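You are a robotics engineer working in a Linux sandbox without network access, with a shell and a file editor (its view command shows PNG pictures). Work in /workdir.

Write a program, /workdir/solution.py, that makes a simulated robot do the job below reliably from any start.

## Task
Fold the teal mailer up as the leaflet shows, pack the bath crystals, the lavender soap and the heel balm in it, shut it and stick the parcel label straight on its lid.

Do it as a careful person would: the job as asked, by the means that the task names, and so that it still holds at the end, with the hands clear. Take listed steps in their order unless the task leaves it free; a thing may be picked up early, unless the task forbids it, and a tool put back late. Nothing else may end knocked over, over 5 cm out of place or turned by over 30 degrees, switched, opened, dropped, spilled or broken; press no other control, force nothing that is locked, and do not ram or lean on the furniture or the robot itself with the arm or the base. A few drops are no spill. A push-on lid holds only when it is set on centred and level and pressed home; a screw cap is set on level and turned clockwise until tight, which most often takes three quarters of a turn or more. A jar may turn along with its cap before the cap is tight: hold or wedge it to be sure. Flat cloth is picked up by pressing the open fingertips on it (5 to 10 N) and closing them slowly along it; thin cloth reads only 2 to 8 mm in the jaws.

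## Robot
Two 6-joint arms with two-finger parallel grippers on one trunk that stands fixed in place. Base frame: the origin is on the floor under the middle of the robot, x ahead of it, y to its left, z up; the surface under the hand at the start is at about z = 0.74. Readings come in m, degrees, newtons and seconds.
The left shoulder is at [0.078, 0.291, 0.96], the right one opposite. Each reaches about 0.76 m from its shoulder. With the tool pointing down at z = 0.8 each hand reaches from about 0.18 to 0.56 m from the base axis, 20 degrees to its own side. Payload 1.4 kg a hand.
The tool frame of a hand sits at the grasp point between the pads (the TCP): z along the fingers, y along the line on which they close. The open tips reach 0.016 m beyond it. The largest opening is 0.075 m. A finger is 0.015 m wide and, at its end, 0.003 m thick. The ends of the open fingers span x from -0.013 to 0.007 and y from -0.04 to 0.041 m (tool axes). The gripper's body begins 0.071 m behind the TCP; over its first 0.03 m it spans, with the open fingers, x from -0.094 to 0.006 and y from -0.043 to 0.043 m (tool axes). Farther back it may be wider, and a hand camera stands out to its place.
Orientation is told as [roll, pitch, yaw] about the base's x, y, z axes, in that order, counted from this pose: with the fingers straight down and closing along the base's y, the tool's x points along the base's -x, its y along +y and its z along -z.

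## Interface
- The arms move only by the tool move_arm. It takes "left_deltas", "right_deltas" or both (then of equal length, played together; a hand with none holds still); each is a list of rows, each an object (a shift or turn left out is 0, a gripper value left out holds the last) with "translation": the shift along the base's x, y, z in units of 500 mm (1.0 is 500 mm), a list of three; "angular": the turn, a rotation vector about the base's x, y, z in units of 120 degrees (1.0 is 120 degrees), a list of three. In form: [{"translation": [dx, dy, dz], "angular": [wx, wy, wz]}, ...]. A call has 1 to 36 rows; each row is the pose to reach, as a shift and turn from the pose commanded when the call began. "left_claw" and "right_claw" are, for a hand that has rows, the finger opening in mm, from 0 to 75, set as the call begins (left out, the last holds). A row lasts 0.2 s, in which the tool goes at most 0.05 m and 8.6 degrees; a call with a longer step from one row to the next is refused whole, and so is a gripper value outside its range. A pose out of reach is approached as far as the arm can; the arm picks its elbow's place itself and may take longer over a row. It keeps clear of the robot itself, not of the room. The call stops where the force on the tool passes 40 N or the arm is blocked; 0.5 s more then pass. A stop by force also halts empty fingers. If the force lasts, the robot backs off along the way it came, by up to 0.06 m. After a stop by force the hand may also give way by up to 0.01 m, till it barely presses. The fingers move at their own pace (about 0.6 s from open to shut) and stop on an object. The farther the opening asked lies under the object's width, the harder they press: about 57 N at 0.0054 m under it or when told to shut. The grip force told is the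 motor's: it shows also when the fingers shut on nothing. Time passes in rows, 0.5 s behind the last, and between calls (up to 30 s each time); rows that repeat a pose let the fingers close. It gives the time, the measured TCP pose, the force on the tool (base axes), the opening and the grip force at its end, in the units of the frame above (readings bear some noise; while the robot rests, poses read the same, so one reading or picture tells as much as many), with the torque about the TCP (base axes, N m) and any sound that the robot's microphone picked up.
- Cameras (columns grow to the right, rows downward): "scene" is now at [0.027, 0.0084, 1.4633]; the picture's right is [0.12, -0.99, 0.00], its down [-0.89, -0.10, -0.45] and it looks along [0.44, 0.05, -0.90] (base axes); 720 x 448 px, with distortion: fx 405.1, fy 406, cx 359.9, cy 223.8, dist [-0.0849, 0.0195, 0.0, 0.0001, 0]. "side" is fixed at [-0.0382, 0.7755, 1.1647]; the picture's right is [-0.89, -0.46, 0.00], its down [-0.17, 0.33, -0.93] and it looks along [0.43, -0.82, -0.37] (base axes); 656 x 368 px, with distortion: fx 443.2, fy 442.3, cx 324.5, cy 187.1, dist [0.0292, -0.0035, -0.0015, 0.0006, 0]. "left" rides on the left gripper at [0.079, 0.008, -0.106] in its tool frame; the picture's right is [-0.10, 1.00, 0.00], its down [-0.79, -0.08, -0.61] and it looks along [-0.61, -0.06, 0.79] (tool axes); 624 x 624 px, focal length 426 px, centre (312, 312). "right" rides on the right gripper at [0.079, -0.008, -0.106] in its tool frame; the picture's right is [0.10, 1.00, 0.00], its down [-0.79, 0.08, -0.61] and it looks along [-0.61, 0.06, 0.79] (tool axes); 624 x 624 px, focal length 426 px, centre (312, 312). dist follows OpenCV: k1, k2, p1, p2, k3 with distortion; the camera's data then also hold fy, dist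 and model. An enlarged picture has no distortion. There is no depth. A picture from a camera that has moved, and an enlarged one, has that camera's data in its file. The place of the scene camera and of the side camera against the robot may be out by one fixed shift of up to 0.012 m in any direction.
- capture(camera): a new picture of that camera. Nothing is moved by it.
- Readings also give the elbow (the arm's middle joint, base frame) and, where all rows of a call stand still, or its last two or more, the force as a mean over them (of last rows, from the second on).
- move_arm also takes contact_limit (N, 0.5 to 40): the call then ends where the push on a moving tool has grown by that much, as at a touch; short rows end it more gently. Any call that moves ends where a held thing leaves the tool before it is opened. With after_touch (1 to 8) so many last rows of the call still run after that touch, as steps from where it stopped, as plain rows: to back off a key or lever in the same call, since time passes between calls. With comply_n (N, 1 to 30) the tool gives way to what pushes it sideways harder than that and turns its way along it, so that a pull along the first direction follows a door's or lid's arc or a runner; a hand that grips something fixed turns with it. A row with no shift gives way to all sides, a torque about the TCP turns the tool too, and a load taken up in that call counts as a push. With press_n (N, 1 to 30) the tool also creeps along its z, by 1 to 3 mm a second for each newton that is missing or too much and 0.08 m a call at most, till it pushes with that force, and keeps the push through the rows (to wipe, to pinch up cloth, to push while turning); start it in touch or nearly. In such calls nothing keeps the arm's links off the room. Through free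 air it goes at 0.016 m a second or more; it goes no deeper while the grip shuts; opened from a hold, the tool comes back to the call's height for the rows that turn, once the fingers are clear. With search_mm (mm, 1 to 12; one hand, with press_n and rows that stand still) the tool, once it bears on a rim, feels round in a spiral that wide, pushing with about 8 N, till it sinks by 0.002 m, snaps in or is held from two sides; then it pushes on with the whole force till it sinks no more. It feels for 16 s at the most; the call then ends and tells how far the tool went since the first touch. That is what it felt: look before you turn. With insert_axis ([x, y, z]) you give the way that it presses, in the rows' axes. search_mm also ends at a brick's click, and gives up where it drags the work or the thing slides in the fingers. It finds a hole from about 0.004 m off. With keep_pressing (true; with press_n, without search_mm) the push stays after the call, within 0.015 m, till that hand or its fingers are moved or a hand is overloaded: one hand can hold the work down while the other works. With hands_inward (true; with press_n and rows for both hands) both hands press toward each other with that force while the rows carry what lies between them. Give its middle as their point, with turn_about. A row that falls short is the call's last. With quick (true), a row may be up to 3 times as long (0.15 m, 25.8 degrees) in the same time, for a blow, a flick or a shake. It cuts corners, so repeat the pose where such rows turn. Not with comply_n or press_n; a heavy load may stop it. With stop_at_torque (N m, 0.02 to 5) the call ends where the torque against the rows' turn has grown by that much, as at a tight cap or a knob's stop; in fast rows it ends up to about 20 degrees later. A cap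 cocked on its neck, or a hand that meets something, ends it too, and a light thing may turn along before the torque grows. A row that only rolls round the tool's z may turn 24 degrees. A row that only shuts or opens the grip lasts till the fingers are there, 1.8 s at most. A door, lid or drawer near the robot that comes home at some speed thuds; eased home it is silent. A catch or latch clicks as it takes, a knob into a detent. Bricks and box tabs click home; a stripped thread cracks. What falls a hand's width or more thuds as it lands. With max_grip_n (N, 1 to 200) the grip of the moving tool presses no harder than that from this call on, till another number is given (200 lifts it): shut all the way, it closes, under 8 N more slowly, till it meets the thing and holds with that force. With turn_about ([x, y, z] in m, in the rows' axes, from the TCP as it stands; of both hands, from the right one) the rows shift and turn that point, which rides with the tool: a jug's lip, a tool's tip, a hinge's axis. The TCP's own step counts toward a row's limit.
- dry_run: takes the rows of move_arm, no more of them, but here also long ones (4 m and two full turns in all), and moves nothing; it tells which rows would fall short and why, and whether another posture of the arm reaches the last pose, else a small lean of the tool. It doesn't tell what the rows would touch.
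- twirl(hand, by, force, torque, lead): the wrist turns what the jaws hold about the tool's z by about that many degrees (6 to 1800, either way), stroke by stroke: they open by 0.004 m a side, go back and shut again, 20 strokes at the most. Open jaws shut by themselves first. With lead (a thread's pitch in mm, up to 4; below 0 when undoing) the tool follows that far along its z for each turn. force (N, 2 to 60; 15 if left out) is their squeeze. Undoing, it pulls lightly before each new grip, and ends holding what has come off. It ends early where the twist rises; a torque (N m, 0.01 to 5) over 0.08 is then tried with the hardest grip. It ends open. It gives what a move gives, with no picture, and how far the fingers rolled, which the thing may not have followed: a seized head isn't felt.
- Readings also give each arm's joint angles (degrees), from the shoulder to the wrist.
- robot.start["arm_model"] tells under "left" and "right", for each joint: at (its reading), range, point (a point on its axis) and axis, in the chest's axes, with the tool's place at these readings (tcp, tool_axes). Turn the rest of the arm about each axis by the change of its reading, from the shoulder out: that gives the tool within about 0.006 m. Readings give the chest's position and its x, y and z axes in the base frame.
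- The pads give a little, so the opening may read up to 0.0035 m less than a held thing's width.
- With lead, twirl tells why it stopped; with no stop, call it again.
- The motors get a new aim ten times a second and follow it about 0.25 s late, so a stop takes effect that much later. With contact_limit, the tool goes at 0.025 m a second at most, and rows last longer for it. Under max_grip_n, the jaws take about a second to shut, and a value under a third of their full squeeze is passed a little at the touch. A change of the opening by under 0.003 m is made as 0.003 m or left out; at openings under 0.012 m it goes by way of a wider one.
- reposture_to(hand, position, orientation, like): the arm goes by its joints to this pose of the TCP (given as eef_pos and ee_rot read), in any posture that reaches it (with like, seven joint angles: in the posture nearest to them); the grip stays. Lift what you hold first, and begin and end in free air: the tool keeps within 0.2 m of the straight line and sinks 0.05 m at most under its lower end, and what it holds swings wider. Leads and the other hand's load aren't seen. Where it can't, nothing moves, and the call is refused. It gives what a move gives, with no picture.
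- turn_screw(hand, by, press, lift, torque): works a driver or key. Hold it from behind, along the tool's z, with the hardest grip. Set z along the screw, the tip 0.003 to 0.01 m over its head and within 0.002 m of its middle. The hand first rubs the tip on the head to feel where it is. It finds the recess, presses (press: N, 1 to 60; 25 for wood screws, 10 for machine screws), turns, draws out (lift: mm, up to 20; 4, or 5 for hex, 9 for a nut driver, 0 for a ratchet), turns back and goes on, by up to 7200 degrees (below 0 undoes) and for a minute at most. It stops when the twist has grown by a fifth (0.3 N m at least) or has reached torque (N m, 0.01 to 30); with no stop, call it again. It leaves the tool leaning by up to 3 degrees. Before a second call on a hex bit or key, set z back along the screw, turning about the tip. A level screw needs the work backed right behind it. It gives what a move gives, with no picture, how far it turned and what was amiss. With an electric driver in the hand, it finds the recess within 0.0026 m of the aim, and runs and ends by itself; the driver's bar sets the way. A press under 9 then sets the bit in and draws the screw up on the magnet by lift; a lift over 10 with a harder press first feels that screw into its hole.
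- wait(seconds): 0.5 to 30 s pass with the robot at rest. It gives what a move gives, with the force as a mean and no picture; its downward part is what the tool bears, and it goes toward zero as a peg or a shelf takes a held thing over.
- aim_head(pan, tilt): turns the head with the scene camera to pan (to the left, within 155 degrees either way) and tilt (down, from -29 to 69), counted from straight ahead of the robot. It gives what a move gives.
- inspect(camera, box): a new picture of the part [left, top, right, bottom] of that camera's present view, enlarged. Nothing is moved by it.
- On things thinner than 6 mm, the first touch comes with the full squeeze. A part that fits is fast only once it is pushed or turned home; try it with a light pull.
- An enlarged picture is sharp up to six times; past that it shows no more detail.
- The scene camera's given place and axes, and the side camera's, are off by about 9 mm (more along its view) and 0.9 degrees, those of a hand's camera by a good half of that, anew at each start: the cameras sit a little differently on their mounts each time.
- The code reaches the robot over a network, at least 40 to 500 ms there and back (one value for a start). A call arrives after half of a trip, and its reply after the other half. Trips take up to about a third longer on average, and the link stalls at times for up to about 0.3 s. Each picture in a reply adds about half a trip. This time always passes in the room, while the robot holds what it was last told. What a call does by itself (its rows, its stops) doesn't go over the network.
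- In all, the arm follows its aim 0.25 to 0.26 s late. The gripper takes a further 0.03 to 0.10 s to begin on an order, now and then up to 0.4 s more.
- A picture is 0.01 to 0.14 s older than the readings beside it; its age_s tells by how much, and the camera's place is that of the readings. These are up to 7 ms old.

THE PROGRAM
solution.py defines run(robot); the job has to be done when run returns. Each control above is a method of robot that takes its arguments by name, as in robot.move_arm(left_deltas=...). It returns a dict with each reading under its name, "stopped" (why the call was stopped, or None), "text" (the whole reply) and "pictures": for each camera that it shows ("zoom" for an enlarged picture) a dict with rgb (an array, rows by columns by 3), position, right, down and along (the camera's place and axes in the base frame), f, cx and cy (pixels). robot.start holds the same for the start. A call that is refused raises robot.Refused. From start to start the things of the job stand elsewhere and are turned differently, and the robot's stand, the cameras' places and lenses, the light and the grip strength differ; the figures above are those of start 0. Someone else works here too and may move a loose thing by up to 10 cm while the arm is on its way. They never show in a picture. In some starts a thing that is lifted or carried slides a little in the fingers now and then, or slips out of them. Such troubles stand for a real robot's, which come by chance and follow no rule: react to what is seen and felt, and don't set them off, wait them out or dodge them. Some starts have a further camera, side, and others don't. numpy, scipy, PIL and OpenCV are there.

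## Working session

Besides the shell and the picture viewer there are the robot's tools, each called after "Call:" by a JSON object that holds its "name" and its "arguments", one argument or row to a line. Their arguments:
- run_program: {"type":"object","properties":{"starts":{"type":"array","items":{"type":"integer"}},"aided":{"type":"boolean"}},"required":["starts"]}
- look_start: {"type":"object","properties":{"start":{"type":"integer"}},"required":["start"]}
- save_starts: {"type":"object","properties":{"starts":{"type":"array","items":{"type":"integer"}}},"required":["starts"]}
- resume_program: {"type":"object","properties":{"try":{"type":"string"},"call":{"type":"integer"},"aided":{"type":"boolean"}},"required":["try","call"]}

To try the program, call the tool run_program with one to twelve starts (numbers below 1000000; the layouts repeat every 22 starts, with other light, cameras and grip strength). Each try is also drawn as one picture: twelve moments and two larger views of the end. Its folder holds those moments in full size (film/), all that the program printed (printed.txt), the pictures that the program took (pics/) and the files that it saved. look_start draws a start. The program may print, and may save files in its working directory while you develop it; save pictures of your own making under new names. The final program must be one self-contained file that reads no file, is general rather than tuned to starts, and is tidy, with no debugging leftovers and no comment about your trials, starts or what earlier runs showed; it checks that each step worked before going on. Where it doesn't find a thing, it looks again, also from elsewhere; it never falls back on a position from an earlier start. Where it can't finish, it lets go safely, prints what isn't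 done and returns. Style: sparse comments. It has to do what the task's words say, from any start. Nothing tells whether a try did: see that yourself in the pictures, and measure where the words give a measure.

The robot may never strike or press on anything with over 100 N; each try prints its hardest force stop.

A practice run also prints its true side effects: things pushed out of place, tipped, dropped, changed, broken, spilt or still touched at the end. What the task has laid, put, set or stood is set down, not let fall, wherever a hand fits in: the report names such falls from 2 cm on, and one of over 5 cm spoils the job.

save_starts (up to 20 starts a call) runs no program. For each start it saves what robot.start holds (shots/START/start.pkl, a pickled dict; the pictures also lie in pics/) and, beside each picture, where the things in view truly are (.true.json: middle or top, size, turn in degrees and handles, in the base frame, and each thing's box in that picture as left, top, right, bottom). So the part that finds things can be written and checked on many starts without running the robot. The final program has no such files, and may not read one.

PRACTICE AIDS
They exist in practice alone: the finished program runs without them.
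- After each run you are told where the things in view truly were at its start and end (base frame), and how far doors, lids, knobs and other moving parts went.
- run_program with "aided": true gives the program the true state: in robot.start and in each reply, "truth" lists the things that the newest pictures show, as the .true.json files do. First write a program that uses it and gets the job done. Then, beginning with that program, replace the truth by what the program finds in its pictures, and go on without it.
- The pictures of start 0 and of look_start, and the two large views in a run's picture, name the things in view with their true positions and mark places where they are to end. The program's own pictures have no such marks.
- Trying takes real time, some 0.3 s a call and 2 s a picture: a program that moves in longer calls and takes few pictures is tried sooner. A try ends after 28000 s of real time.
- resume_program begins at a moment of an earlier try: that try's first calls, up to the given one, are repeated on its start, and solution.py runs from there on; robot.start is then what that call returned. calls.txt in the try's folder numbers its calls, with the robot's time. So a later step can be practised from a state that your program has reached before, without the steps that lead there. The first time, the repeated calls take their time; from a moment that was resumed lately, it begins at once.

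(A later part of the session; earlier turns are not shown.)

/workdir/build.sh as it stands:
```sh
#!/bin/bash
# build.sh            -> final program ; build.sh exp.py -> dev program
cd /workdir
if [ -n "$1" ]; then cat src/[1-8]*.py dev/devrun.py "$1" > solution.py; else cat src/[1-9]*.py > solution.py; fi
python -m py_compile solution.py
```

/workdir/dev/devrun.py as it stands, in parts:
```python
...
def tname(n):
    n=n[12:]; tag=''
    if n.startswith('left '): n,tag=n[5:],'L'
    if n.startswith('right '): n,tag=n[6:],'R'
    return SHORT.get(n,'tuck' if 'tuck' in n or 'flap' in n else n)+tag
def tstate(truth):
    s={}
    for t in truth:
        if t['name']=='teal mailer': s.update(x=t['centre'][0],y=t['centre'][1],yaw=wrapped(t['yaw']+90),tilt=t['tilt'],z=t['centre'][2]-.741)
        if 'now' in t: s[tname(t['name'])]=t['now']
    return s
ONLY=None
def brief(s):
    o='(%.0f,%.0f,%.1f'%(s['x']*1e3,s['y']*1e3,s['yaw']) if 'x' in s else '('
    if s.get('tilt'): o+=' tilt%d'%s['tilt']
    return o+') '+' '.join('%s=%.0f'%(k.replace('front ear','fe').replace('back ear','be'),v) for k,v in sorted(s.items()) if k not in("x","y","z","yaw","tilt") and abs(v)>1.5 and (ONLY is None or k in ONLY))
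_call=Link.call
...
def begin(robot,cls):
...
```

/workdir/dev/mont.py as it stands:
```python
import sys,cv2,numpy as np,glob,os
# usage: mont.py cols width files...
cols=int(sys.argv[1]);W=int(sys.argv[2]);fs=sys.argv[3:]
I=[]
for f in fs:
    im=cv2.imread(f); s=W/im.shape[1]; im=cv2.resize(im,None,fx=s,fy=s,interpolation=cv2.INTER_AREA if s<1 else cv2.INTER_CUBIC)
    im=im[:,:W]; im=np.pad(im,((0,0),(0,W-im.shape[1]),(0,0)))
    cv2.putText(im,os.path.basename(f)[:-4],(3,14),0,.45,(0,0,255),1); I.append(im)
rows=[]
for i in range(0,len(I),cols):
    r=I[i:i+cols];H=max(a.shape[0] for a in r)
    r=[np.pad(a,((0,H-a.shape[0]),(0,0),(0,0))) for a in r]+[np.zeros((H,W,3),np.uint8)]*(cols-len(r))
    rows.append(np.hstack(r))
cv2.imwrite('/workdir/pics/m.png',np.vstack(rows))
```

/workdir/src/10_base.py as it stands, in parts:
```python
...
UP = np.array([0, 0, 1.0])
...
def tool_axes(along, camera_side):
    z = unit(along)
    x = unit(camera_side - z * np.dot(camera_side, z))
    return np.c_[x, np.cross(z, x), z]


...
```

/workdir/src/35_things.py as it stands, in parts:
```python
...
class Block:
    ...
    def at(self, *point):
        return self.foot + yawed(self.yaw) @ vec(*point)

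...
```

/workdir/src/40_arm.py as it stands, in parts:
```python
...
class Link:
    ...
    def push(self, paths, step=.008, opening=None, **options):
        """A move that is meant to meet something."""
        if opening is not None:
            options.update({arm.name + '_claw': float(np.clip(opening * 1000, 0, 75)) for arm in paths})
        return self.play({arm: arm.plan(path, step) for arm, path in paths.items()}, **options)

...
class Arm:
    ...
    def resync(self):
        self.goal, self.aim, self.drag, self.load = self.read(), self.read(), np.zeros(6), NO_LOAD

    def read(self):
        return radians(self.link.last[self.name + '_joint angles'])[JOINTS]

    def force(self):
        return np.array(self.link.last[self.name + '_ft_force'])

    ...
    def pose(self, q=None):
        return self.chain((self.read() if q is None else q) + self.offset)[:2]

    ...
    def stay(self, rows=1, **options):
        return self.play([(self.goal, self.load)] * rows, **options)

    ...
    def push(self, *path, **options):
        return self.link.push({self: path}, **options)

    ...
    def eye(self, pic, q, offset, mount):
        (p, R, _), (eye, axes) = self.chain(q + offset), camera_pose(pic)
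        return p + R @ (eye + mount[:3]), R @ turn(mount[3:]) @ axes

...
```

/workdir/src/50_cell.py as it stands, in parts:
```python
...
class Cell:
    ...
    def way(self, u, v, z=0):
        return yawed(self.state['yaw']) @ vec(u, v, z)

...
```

Call:
{"name": "resume_program", "arguments": {
  "try": "079_start0",
  "call": 381,
  "aided": true
}}

```text
start 0: the program ran to its end; ended at 909 s after 4 calls; force stops 0; side effects: gift box right back ear is still touched; gift box left side is still touched; gift box left inner is still touched; picture: runs/080_start0/film.png
truly, at the start (base frame, m): teal mailer middle [0.345, 0.034, 0.741], turned -94.0 degrees; bath crystals middle [0.48, 0.276, 0.748], turned -140.0 degrees; teal mailer inside top [0.349, 0.034, 0.743], turned -94.0 degrees; lavender soap middle [0.407, 0.4, 0.748], turned 60.0 degrees; heel balm middle [0.299, -0.25, 0.748], turned -10.0 degrees; parcel label middle [0.506, -0.308, 0.815], turned -117.0 degrees; teal mailer right front ear middle [0.249, -0.081, 0.741], turned to -0.0 degrees (shut 90.0, open 0.0); teal mailer right outer wall middle [0.338, -0.096, 0.741], turned to -0.0 degrees (shut 90.0, open 0.0); teal mailer right wall top middle [0.335, -0.13, 0.741], turned to 0.0 degrees (shut 90.0, open 0.0); teal mailer front wall middle [0.255, 0.04, 0.741], turned to 0.0 degrees (shut 90.0, open 0.0); teal mailer left front ear middle [0.264, 0.161, 0.741], turned to -0.0 degrees (shut 90.0, open 0.0); teal mailer left outer wall middle [0.353, 0.164, 0.741], turned to -0.0 degrees (shut 90.0, open 0.0); teal mailer right inner wall middle [0.333, -0.165, 0.741], turned to 0.0 degrees (shut 90.0, open 0.0); teal mailer left wall top middle [0.356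, 0.199, 0.741], turned to 0.0 degrees (shut 90.0, open 0.0); teal mailer left inner wall middle [0.358, 0.233, 0.741], turned to 0.0 degrees (shut 90.0, open 0.0); teal mailer right back ear middle [0.427, -0.092, 0.741], turned to 0.0 degrees (shut 90.0, open 0.0)
truly, at the end (base frame, m): teal mailer middle [0.387, 0.014, 0.741], turned -90.0 degrees; bath crystals middle [0.523, 0.408, 0.748], turned -167.0 degrees; teal mailer inside top [0.391, 0.014, 0.743], turned -90.0 degrees; lavender soap middle [0.407, 0.4, 0.748], turned 60.0 degrees; heel balm middle [0.41, -0.407, 0.748], turned -17.0 degrees; parcel label middle [0.506, -0.308, 0.815], turned -117.0 degrees; teal mailer left outer wall middle [0.386, 0.113, 0.773], turned to 89.9 degrees (shut 90.0, open 0.0); teal mailer left inner wall middle [0.386, 0.106, 0.776], turned to 109.0 degrees (shut 90.0, open 0.0); teal mailer left back ear middle [0.421, 0.11, 0.773], turned to 89.6 degrees (shut 90.0, open 0.0); teal mailer right back ear middle [0.422, -0.079, 0.773], turned to 92.2 degrees (shut 90.0, open 0.0); teal mailer left wall top middle [0.386, 0.109, 0.806], turned to 71.1 degrees (shut 90.0, open 0.0); teal mailer left front ear middle [0.349, 0.109, 0.775], turned to 89.6 degrees (shut 90.0, open 0.0); teal mailer right front ear middle [0.35, -0.081, 0.775], turned to 90.8 degrees (shut 90.0, open 0.0); teal mailer right outer wall middle [0.387, -0.116, 0.742], turned to 0.0 degrees (shut 90.0, open 0.0); teal mailer right wall top middle [0.388, -0.151, 0.742], turned to 0.7 degrees (shut 90.0, open 0.0); teal mailer right lid wing middle [0.454, -0.096, 0.862], turned to 0.5 degrees (shut 90.0, open 0.0)
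truly, parts that move: teal mailer right front ear turns from 90 (shut) to 0 (open) degrees: -0 at the start, -9.2 to 152.3 on the way, 90.8 at the end; teal mailer right outer wall turns from 90 (shut) to 0 (open) degrees: -0 at the start, -0.1 to 0.8 on the way, 0 at the end; teal mailer right wall top turns from 90 (shut) to 0 (open) degrees: 0 at the start, 0 to 5.3 on the way, 0.7 at the end; teal mailer front wall turns from 90 (shut) to 0 (open) degrees: 0 at the start, 0 to 139.3 on the way, 81.7 at the end; teal mailer left front ear turns from 90 (shut) to 0 (open) degrees: -0 at the start, -9.2 to 151.3 on the way, 89.6 at the end; teal mailer left outer wall turns from 90 (shut) to 0 (open) degrees: -0 at the start, -0.1 to 91 on the way, 89.9 at the end; teal mailer right inner wall turns from 90 (shut) to 0 (open) degrees: 0 at the start, 0 to 38.4 on the way, 14.1 at the end; teal mailer left wall top turns from 90 (shut) to 0 (open) degrees: 0 at the start, 0 to 76.8 on the way, 71.1 at the end
', 'centre': [0.407, 0.4, 0.748], 'size': [0.075, 0.048, 0.017], 'yaw': 60.0, 'tilt': 0, 'foot_top_z': [0.74, 0.757]}
{'name': 'heel balm', 'centre': [0.41, -0.407, 0.748], 'size': [0.07, 0.04, 0.016], 'yaw': -17.0, 'tilt': 0, 'foot_top_z': [0.74, 0.756]}
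{'name': 'parcel label', 'centre': [0.506, -0.308, 0.815], 'size': [0.076, 0.1, 0.0], 'yaw': -117.0, 'tilt': 0, 'foot_top_z': [0.814, 0.816]}
{'name': 'teal mailer left outer wall', 'centre': [0.386, 0.113, 0.773], 'moves': 'turns', 'axis': [1.0, 0.01, 0.0], 'pivot': [0.386, 0.113, 0.741], 'now': 89.9, 'shut_open': [90.0, 0.0]}
{'name': 'teal mailer left inner wall', 'centre': [0.386, 0.106, 0.776], 'handles': [[0.386, 0.106, 0.752]], 'moves': 'turns', 'axis': [1.0, 0.01, 0.0], 'pivot': [0.386, 0.106, 0.807], 'now': 109.1, 'shut_open': [90.0, 0.0]}
{'name': 'teal mailer left back ear', 'centre': [0.421, 0.11, 0.773], 'handles': [[0.4, 0.11, 0.771]], 'moves': 'turns', 'axis': [0.07, 0.0, 1.0], 'pivot': [0.447, 0.11, 0.774], 'now': 89.6, 'shut_open': [90.0, 0.0]}
{'name': 'teal mailer right back ear', 'centre': [0.422, -0.079, 0.773], 'handles': [[0.401, -0.079, 0.771]], 'moves': 'turns', 'axis': [-0.07, 0.0, -1.0], 'pivot': [0.448, -0.08, 0.774], 'now': 92.2, 'shut_open': [90.0, 0.0]}
{'name': 'teal mailer left wall top', 'centre': [0.386, 0.109, 0.806], 'moves': 'turns', 'axis': [1.0, 0.01, 0.0], 'pivot': [0.386, 0.113, 0.805], 'now': 71.0, 'shut_open': [90.0, 0.0]}
{'name': 'teal mailer left front ear', 'centre': [0.349, 0.109, 0.775], 'handles': [[0.37, 0.109, 0.773]], 'moves': 'turns', 'axis': [0.12, 0.0, -0.99], 'pivot': [0.323, 0.109, 0.774], 'now': 89.6, 'shut_open': [90.0, 0.0]}
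{'name': 'teal mailer right front ear', 'centre': [0.35, -0.081, 0.775], 'handles': [[0.372, -0.08, 0.773]], 'moves': 'turns', 'axis': [-0.12, 0.0, 0.99], 'pivot': [0.324, -0.081, 0.774], 'now': 90.8, 'shut_open': [90.0, 0.0]}
{'name': 'teal mailer right outer wall', 'centre': [0.387, -0.116, 0.742], 'moves': 'turns', 'axis': [-1.0, -0.01, 0.0], 'pivot': [0.387, -0.084, 0.741], 'now': 0.0, 'shut_open': [90.0, 0.0]}
{'name': 'teal mailer right wall top', 'centre': [0.388, -0.151, 0.742], 'moves': 'turns', 'axis': [-1.0, -0.01, 0.0], 'pivot': [0.388, -0.147, 0.742], 'now': 0.7, 'shut_open': [90.0, 0.0]}
{'name': 'teal mailer right lid wing', 'centre': [0.454, -0.096, 0.862], 'handles': [[0.455, -0.118, 0.874]], 'moves': 'turns', 'axis': [-0.07, 0.0, -1.0], 'pivot': [0.454, -0.072, 0.86], 'now': 0.5, 'shut_open': [90.0, 0.0]}
```

```bash
cd /workdir && ls runs/080_start0/pics && python dev/mont.py 2 640 $(ls runs/080_start0/pics/*.png | head -4)
```

```text
438_zoom.json
438_zoom.png
439_left.json
439_left.png
440_right.json
440_right.png
441_scene.json
441_scene.png
```

View /workdir/pics/m.png

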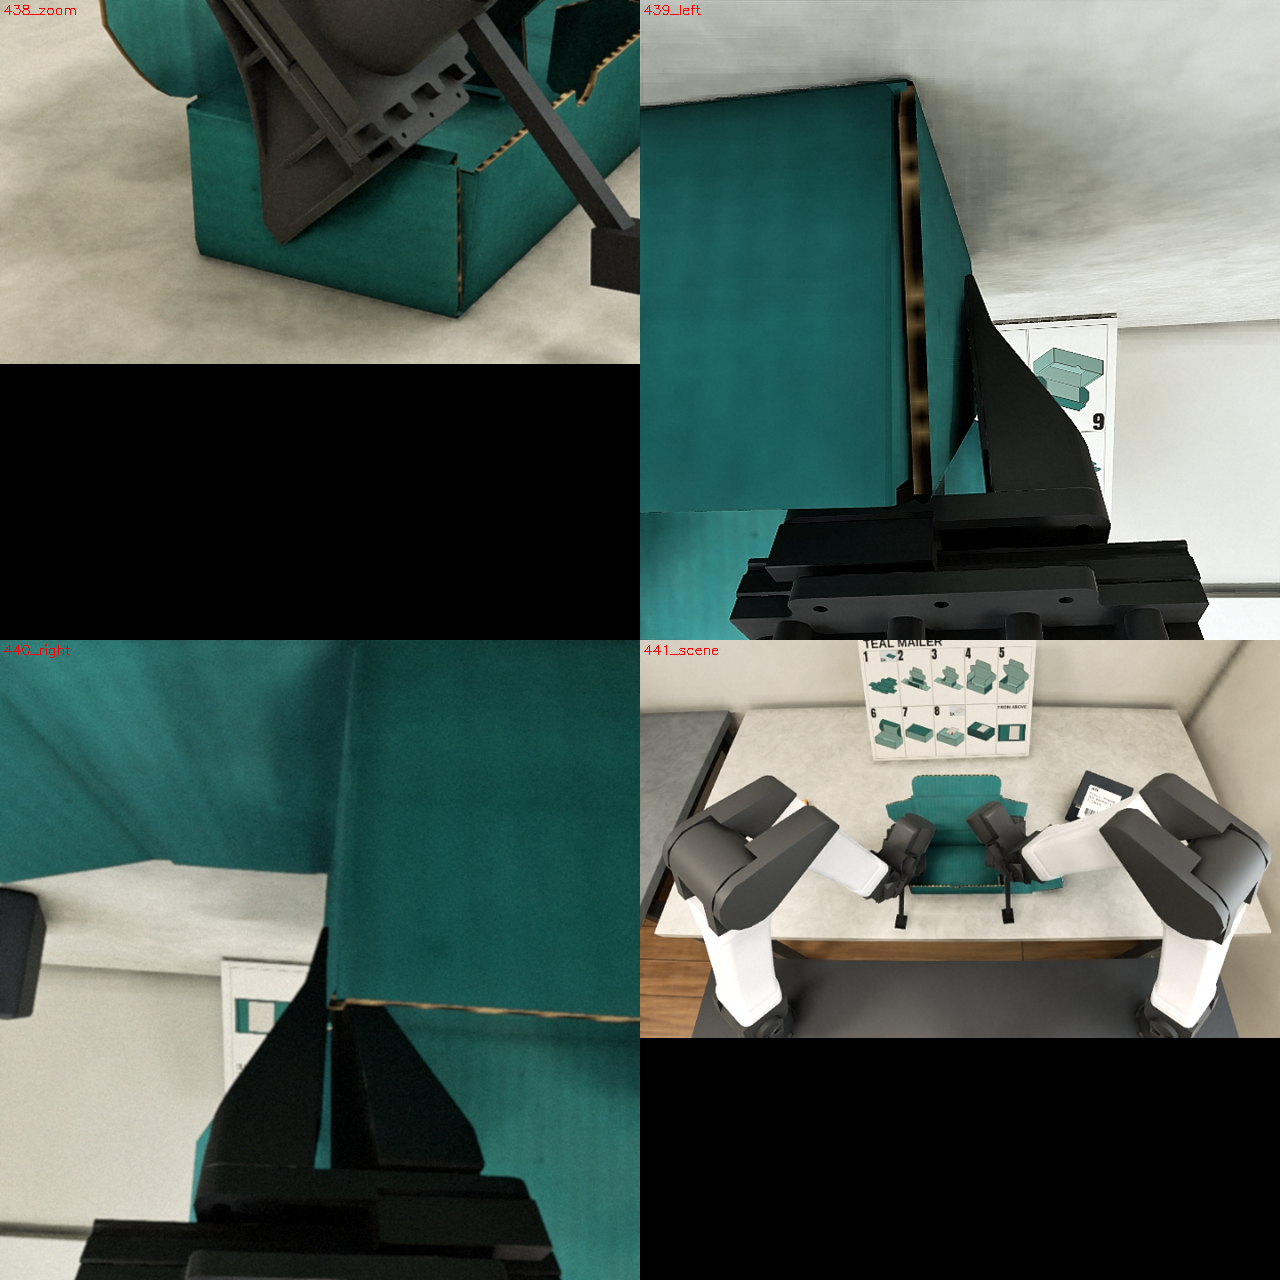

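```bash
cd /workdir; grep -l "stand_up(1, 'front'\|def front" runs/0[4-7]*/solution.py | head; grep -h "front wall turns" -o runs/0[45]*/printed.txt | head -3; grep -n "141\|152" runs/05[5-9]*/solution.py runs/06[01]*/solution.py | cut -c1-200 | grep -v "(1[0-9][0-9], " | head -20
```

```text
runs/077_start0/solution.py
runs/078_start0/solution.py
runs/079_start0/solution.py
runs/055_start0/solution.py:725:                       start=self.state[name], end=152, tilt=33, dwell=20)
runs/056_start0/solution.py:725:                       start=self.state[name], end=152, tilt=33, dwell=20)
runs/057_start0/solution.py:725:                       start=self.state[name], end=152, tilt=33, dwell=20)
runs/058_start0/solution.py:749:                       start=self.state[name], end=152, tilt=33, dwell=20)
runs/059_start0/solution.py:755:                       start=self.state[name], end=152, tilt=33, dwell=20)
runs/060_start0/solution.py:755:                       start=self.state[name], end=152, tilt=33, dwell=20)
runs/061_start0/solution.py:755:                       start=self.state[name], end=152, tilt=33, dwell=20)
```

```bash
cd /workdir && python - <<'E'
s=open('dev/devrun.py').read()
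s=s.replace("""        if 'now' in t: s[tname(t['name'])]=t['now']
""","""        if 'now' in t: s[tname(t['name'])]=t['now']
    for t in truth:
        for w,k in(('front',1),('back',-1)):
            if t['name'].endswith(w+' ear') and 'axis' in t:
                a=np.array(t['axis']); a=a*np.sign(a[2]) if abs(a[2])>.3 else None
                if a is not None and w not in s: s[w]=90+k*np.degrees(np.arcsin(a[0]))
""")
open('dev/devrun.py','w').write(s)
E
cat > dev/e.py <<'E'
RESUME='079_start0/ck_rollL.pkl'
def run(robot):
    global ONLY
    job=begin(robot,Labeller); self=job; side=1; arm=job.arms[1]
    job.verbose=True; ONLY=['topL','innerL','front','back']
    def hand(v, z, tilt, opening, inward=0, down=0, lean=.8,u=.012):
        across = self.way(0, side * cos(radians(tilt)), -sin(radians(tilt)))
        R = tool_axes(self.way(lean, -side * sin(radians(tilt)), -cos(radians(tilt))), self.way(-1, 0))
        tip = self.at(u, side * v / 1000, z / 1000)
        return tip + across * opening / 2000, R, self.way(0, -side * inward, -down), np.eye(3), opening / 1000
    arm.resync(); job.arms[-1].resync()
    p,R=arm.pose(); print(job.arms[-1].force())
    for f in (4,8,12,16): arm.push((p,R,-UP*f),opening=0,max_grip_n=4)
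    arm.stay(3,opening=.012); arm.stay(3)
    arm.stay(3,opening=0,max_grip_n=3); arm.stay(3); arm.stay(3); arm.stay(3,max_grip_n=6); arm.stay(3,max_grip_n=12)
    for t in job.link.truth:
        if 'now' in t and 'left' in t['name']: print(t)
E
./build.sh dev/e.py
```

```text
(no output)
```

Call:
{"name": "resume_program", "arguments": {
  "try": "079_start0",
  "call": 381,
  "aided": true
}}

```text
start 0: the program ran to its end; ended at 925 s after 11 calls; force stops 1, the hardest at 45 N; side effects: gift box right back ear is still touched; gift box left side is still touched; gift box left inner is still touched; gift box left roll is still touched; picture: runs/081_start0/film.png
truly, at the start (base frame, m): teal mailer middle [0.345, 0.034, 0.741], turned -94.0 degrees; bath crystals middle [0.48, 0.276, 0.748], turned -140.0 degrees; teal mailer inside top [0.349, 0.034, 0.743], turned -94.0 degrees; lavender soap middle [0.407, 0.4, 0.748], turned 60.0 degrees; heel balm middle [0.299, -0.25, 0.748], turned -10.0 degrees; parcel label middle [0.506, -0.308, 0.815], turned -117.0 degrees; teal mailer right front ear middle [0.249, -0.081, 0.741], turned to -0.0 degrees (shut 90.0, open 0.0); teal mailer right outer wall middle [0.338, -0.096, 0.741], turned to -0.0 degrees (shut 90.0, open 0.0); teal mailer right wall top middle [0.335, -0.13, 0.741], turned to 0.0 degrees (shut 90.0, open 0.0); teal mailer front wall middle [0.255, 0.04, 0.741], turned to 0.0 degrees (shut 90.0, open 0.0); teal mailer left front ear middle [0.264, 0.161, 0.741], turned to -0.0 degrees (shut 90.0, open 0.0); teal mailer left outer wall middle [0.353, 0.164, 0.741], turned to -0.0 degrees (shut 90.0, open 0.0); teal mailer right inner wall middle [0.333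, -0.165, 0.741], turned to 0.0 degrees (shut 90.0, open 0.0); teal mailer left wall top middle [0.356, 0.199, 0.741], turned to 0.0 degrees (shut 90.0, open 0.0); teal mailer left inner wall middle [0.358, 0.233, 0.741], turned to 0.0 degrees (shut 90.0, open 0.0); teal mailer right back ear middle [0.427, -0.092, 0.741], turned to 0.0 degrees (shut 90.0, open 0.0)
truly, at the end (base frame, m): teal mailer middle [0.388, 0.015, 0.742], turned -90.0 degrees; bath crystals middle [0.523, 0.408, 0.748], turned -167.0 degrees; teal mailer inside top [0.392, 0.015, 0.743], turned -90.0 degrees; lavender soap middle [0.407, 0.4, 0.748], turned 60.0 degrees; heel balm middle [0.41, -0.407, 0.748], turned -17.0 degrees; parcel label middle [0.506, -0.308, 0.815], turned -117.0 degrees; teal mailer left outer wall middle [0.388, 0.113, 0.773], turned to 90.1 degrees (shut 90.0, open 0.0); teal mailer left inner wall middle [0.388, 0.107, 0.773], turned to 89.8 degrees (shut 90.0, open 0.0); teal mailer left back ear middle [0.422, 0.11, 0.773], turned to 89.7 degrees (shut 90.0, open 0.0); teal mailer right back ear middle [0.423, -0.079, 0.773], turned to 92.1 degrees (shut 90.0, open 0.0); teal mailer left wall top middle [0.388, 0.109, 0.804], turned to 90.6 degrees (shut 90.0, open 0.0); teal mailer left front ear middle [0.354, 0.11, 0.773], turned to 89.7 degrees (shut 90.0, open 0.0); teal mailer right front ear middle [0.354, -0.08, 0.773], turned to 90.8 degrees (shut 90.0, open 0.0); teal mailer right outer wall middle [0.388, -0.115, 0.742], turned to 0.0 degrees (shut 90.0, open 0.0); teal mailer right wall top middle [0.388, -0.15, 0.742], turned to 0.7 degrees (shut 90.0, open 0.0); teal mailer right lid wing middle [0.454, -0.095, 0.863], turned to 0.5 degrees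 (shut 90.0, open 0.0)
truly, parts that move: teal mailer right front ear turns from 90 (shut) to 0 (open) degrees: -0 at the start, -9.2 to 152.3 on the way, 90.8 at the end; teal mailer right outer wall turns from 90 (shut) to 0 (open) degrees: -0 at the start, -0.1 to 0.8 on the way, 0 at the end; teal mailer right wall top turns from 90 (shut) to 0 (open) degrees: 0 at the start, 0 to 5.3 on the way, 0.7 at the end; teal mailer front wall turns from 90 (shut) to 0 (open) degrees: 0 at the start, 0 to 139.3 on the way, 81.7 at the end; teal mailer left front ear turns from 90 (shut) to 0 (open) degrees: -0 at the start, -9.2 to 151.3 on the way, 89.7 at the end; teal mailer left outer wall turns from 90 (shut) to 0 (open) degrees: -0 at the start, -0.1 to 91 on the way, 90.1 at the end; teal mailer right inner wall turns from 90 (shut) to 0 (open) degrees: 0 at the start, 0 to 38.4 on the way, 14.1 at the end; teal mailer left wall top turns from 90 (shut) to 0 (open) degrees: 0 at the start, 0 to 90.6 on the way, 90.6 at the end
[-1.8 -1.  12.3]
359 l 14,92,16 at 12,92,11 F-5,-1,24 w9.7  (386,14,0.0) back=86 front=83 innerL=103 topL=78
360 l 14,92,16 at 9,93,5 F-7,2,34 w9.9  (387,14,0.0) back=87 front=84 innerL=94 topL=87 heard: click, click
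361 l 14,92,16 at 17,91,15 F-0,1,5 w9.7 stopped in row 3 (left hand): the force on the tool passed its limit at 45 N (the readings are from after the stop); the (389,14,1.0) back=87 front=86 innerL=90 topL=90
362 l 14,92,16 at 11,93,8 F2,-3,20 w9.7  (388,14,0.0) back=87 front=88 innerL=90 topL=90
363 l 14,92,16 at 10,93,8 F1,-0,23 w10.8  (388,15,0.0) back=87 front=88 innerL=90 topL=90
364 l 14,92,16 at 10,93,8 F1,0,24 w10.8  (388,15,0.0) back=87 front=88 innerL=90 topL=90
365 l 14,92,16 at 10,92,8 F2,-0,21 w9.2  (388,15,0.0) back=87 front=88 innerL=90 topL=91
366 l 14,92,16 at 10,92,8 F1,-1,22 w9.2  (388,15,0.0) back=87 front=88 innerL=90 topL=91
367 l 14,92,16 at 10,92,8 F1,1,23 w9.2  (388,15,0.0) back=87 front=88 innerL=90 topL=91
368 l 14,92,16 at 10,92,8 F2,-1,22 w9.2  (388,15,0.0) back=87 front=88 innerL=90 topL=91
369 l 14,92,16 at 10,92,8 F1,-0,22 w9.2  (388,15,0.0) back=87 front=88 innerL=90 topL=91
{'name': 'teal mailer left outer wall', 'centre': [0.388, 0.113, 0.773], 'moves': 'turns', 'axis': [1.0, 0.0, 0.0], 'pivot': [0.388, 0.113, 0.741], 'now': 90.1, 'shut_open': [90.0, 0.0]}
{'name': 'teal mailer left inner wall', 'centre': [0.388, 0.107, 0.773], 'handles': [[0.388, 0.107, 0.75]], 'moves': 'turns', 'axis': [1.0, 0.0, 0.0], 'pivot': [0.388, 0.106, 0.804], 'now': 89.8, 'shut_open': [90.0, 0.0]}
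{'name': 'teal mailer left back ear', 'centre': [0.422, 0.11, 0.773], 'handles': [[0.401, 0.11, 0.771]], 'moves': 'turns', 'axis': [0.06, 0.0, 1.0], 'pivot': [0.449, 0.11, 0.774], 'now': 89.7, 'shut_open': [90.0, 0.0]}
{'name': 'teal mailer left wall top', 'centre': [0.388, 0.109, 0.804], 'moves': 'turns', 'axis': [1.0, 0.0, 0.0], 'pivot': [0.388, 0.113, 0.804], 'now': 90.6, 'shut_open': [90.0, 0.0]}
{'name': 'teal mailer left front ear', 'centre': [0.354, 0.11, 0.773], 'handles': [[0.375, 0.11, 0.769]], 'moves': 'turns', 'axis': [0.04, 0.0, -1.0], 'pivot': [0.328, 0.11, 0.774], 'now': 89.7, 'shut_open': [90.0, 0.0]}
```

```bash
cd /workdir && cat runs/081_start0/printed.txt | cut -c1-200 | head -16
```

```text
[-1.8 -1.  12.3]
359 l 14,92,16 at 12,92,11 F-5,-1,24 w9.7  (386,14,0.0) back=86 front=83 innerL=103 topL=78
360 l 14,92,16 at 9,93,5 F-7,2,34 w9.9  (387,14,0.0) back=87 front=84 innerL=94 topL=87 heard: click, click
361 l 14,92,16 at 17,91,15 F-0,1,5 w9.7 stopped in row 3 (left hand): the force on the tool passed its limit at 45 N (the readings are from after the stop); the (389,14,1.0) back=87 front=86 innerL=90
362 l 14,92,16 at 11,93,8 F2,-3,20 w9.7  (388,14,0.0) back=87 front=88 innerL=90 topL=90
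363 l 14,92,16 at 10,93,8 F1,-0,23 w10.8  (388,15,0.0) back=87 front=88 innerL=90 topL=90
364 l 14,92,16 at 10,93,8 F1,0,24 w10.8  (388,15,0.0) back=87 front=88 innerL=90 topL=90
365 l 14,92,16 at 10,92,8 F2,-0,21 w9.2  (388,15,0.0) back=87 front=88 innerL=90 topL=91
366 l 14,92,16 at 10,92,8 F1,-1,22 w9.2  (388,15,0.0) back=87 front=88 innerL=90 topL=91
367 l 14,92,16 at 10,92,8 F1,1,23 w9.2  (388,15,0.0) back=87 front=88 innerL=90 topL=91
368 l 14,92,16 at 10,92,8 F2,-1,22 w9.2  (388,15,0.0) back=87 front=88 innerL=90 topL=91
369 l 14,92,16 at 10,92,8 F1,-0,22 w9.2  (388,15,0.0) back=87 front=88 innerL=90 topL=91
{'name': 'teal mailer left outer wall', 'centre': [0.388, 0.113, 0.773], 'moves': 'turns', 'axis': [1.0, 0.0, 0.0], 'pivot': [0.388, 0.113, 0.741], 'now': 90.1, 'shut_open': [90.0, 0.0]}
{'name': 'teal mailer left inner wall', 'centre': [0.388, 0.107, 0.773], 'handles': [[0.388, 0.107, 0.75]], 'moves': 'turns', 'axis': [1.0, 0.0, 0.0], 'pivot': [0.388, 0.106, 0.804], 'now': 89.8, 'shu
{'name': 'teal mailer left back ear', 'centre': [0.422, 0.11, 0.773], 'handles': [[0.401, 0.11, 0.771]], 'moves': 'turns', 'axis': [0.06, 0.0, 1.0], 'pivot': [0.449, 0.11, 0.774], 'now': 89.7, 'shut_o
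{'name': 'teal mailer left wall top', 'centre': [0.388, 0.109, 0.804], 'moves': 'turns', 'axis': [1.0, 0.0, 0.0], 'pivot': [0.388, 0.113, 0.804], 'now': 90.6, 'shut_open': [90.0, 0.0]}
```

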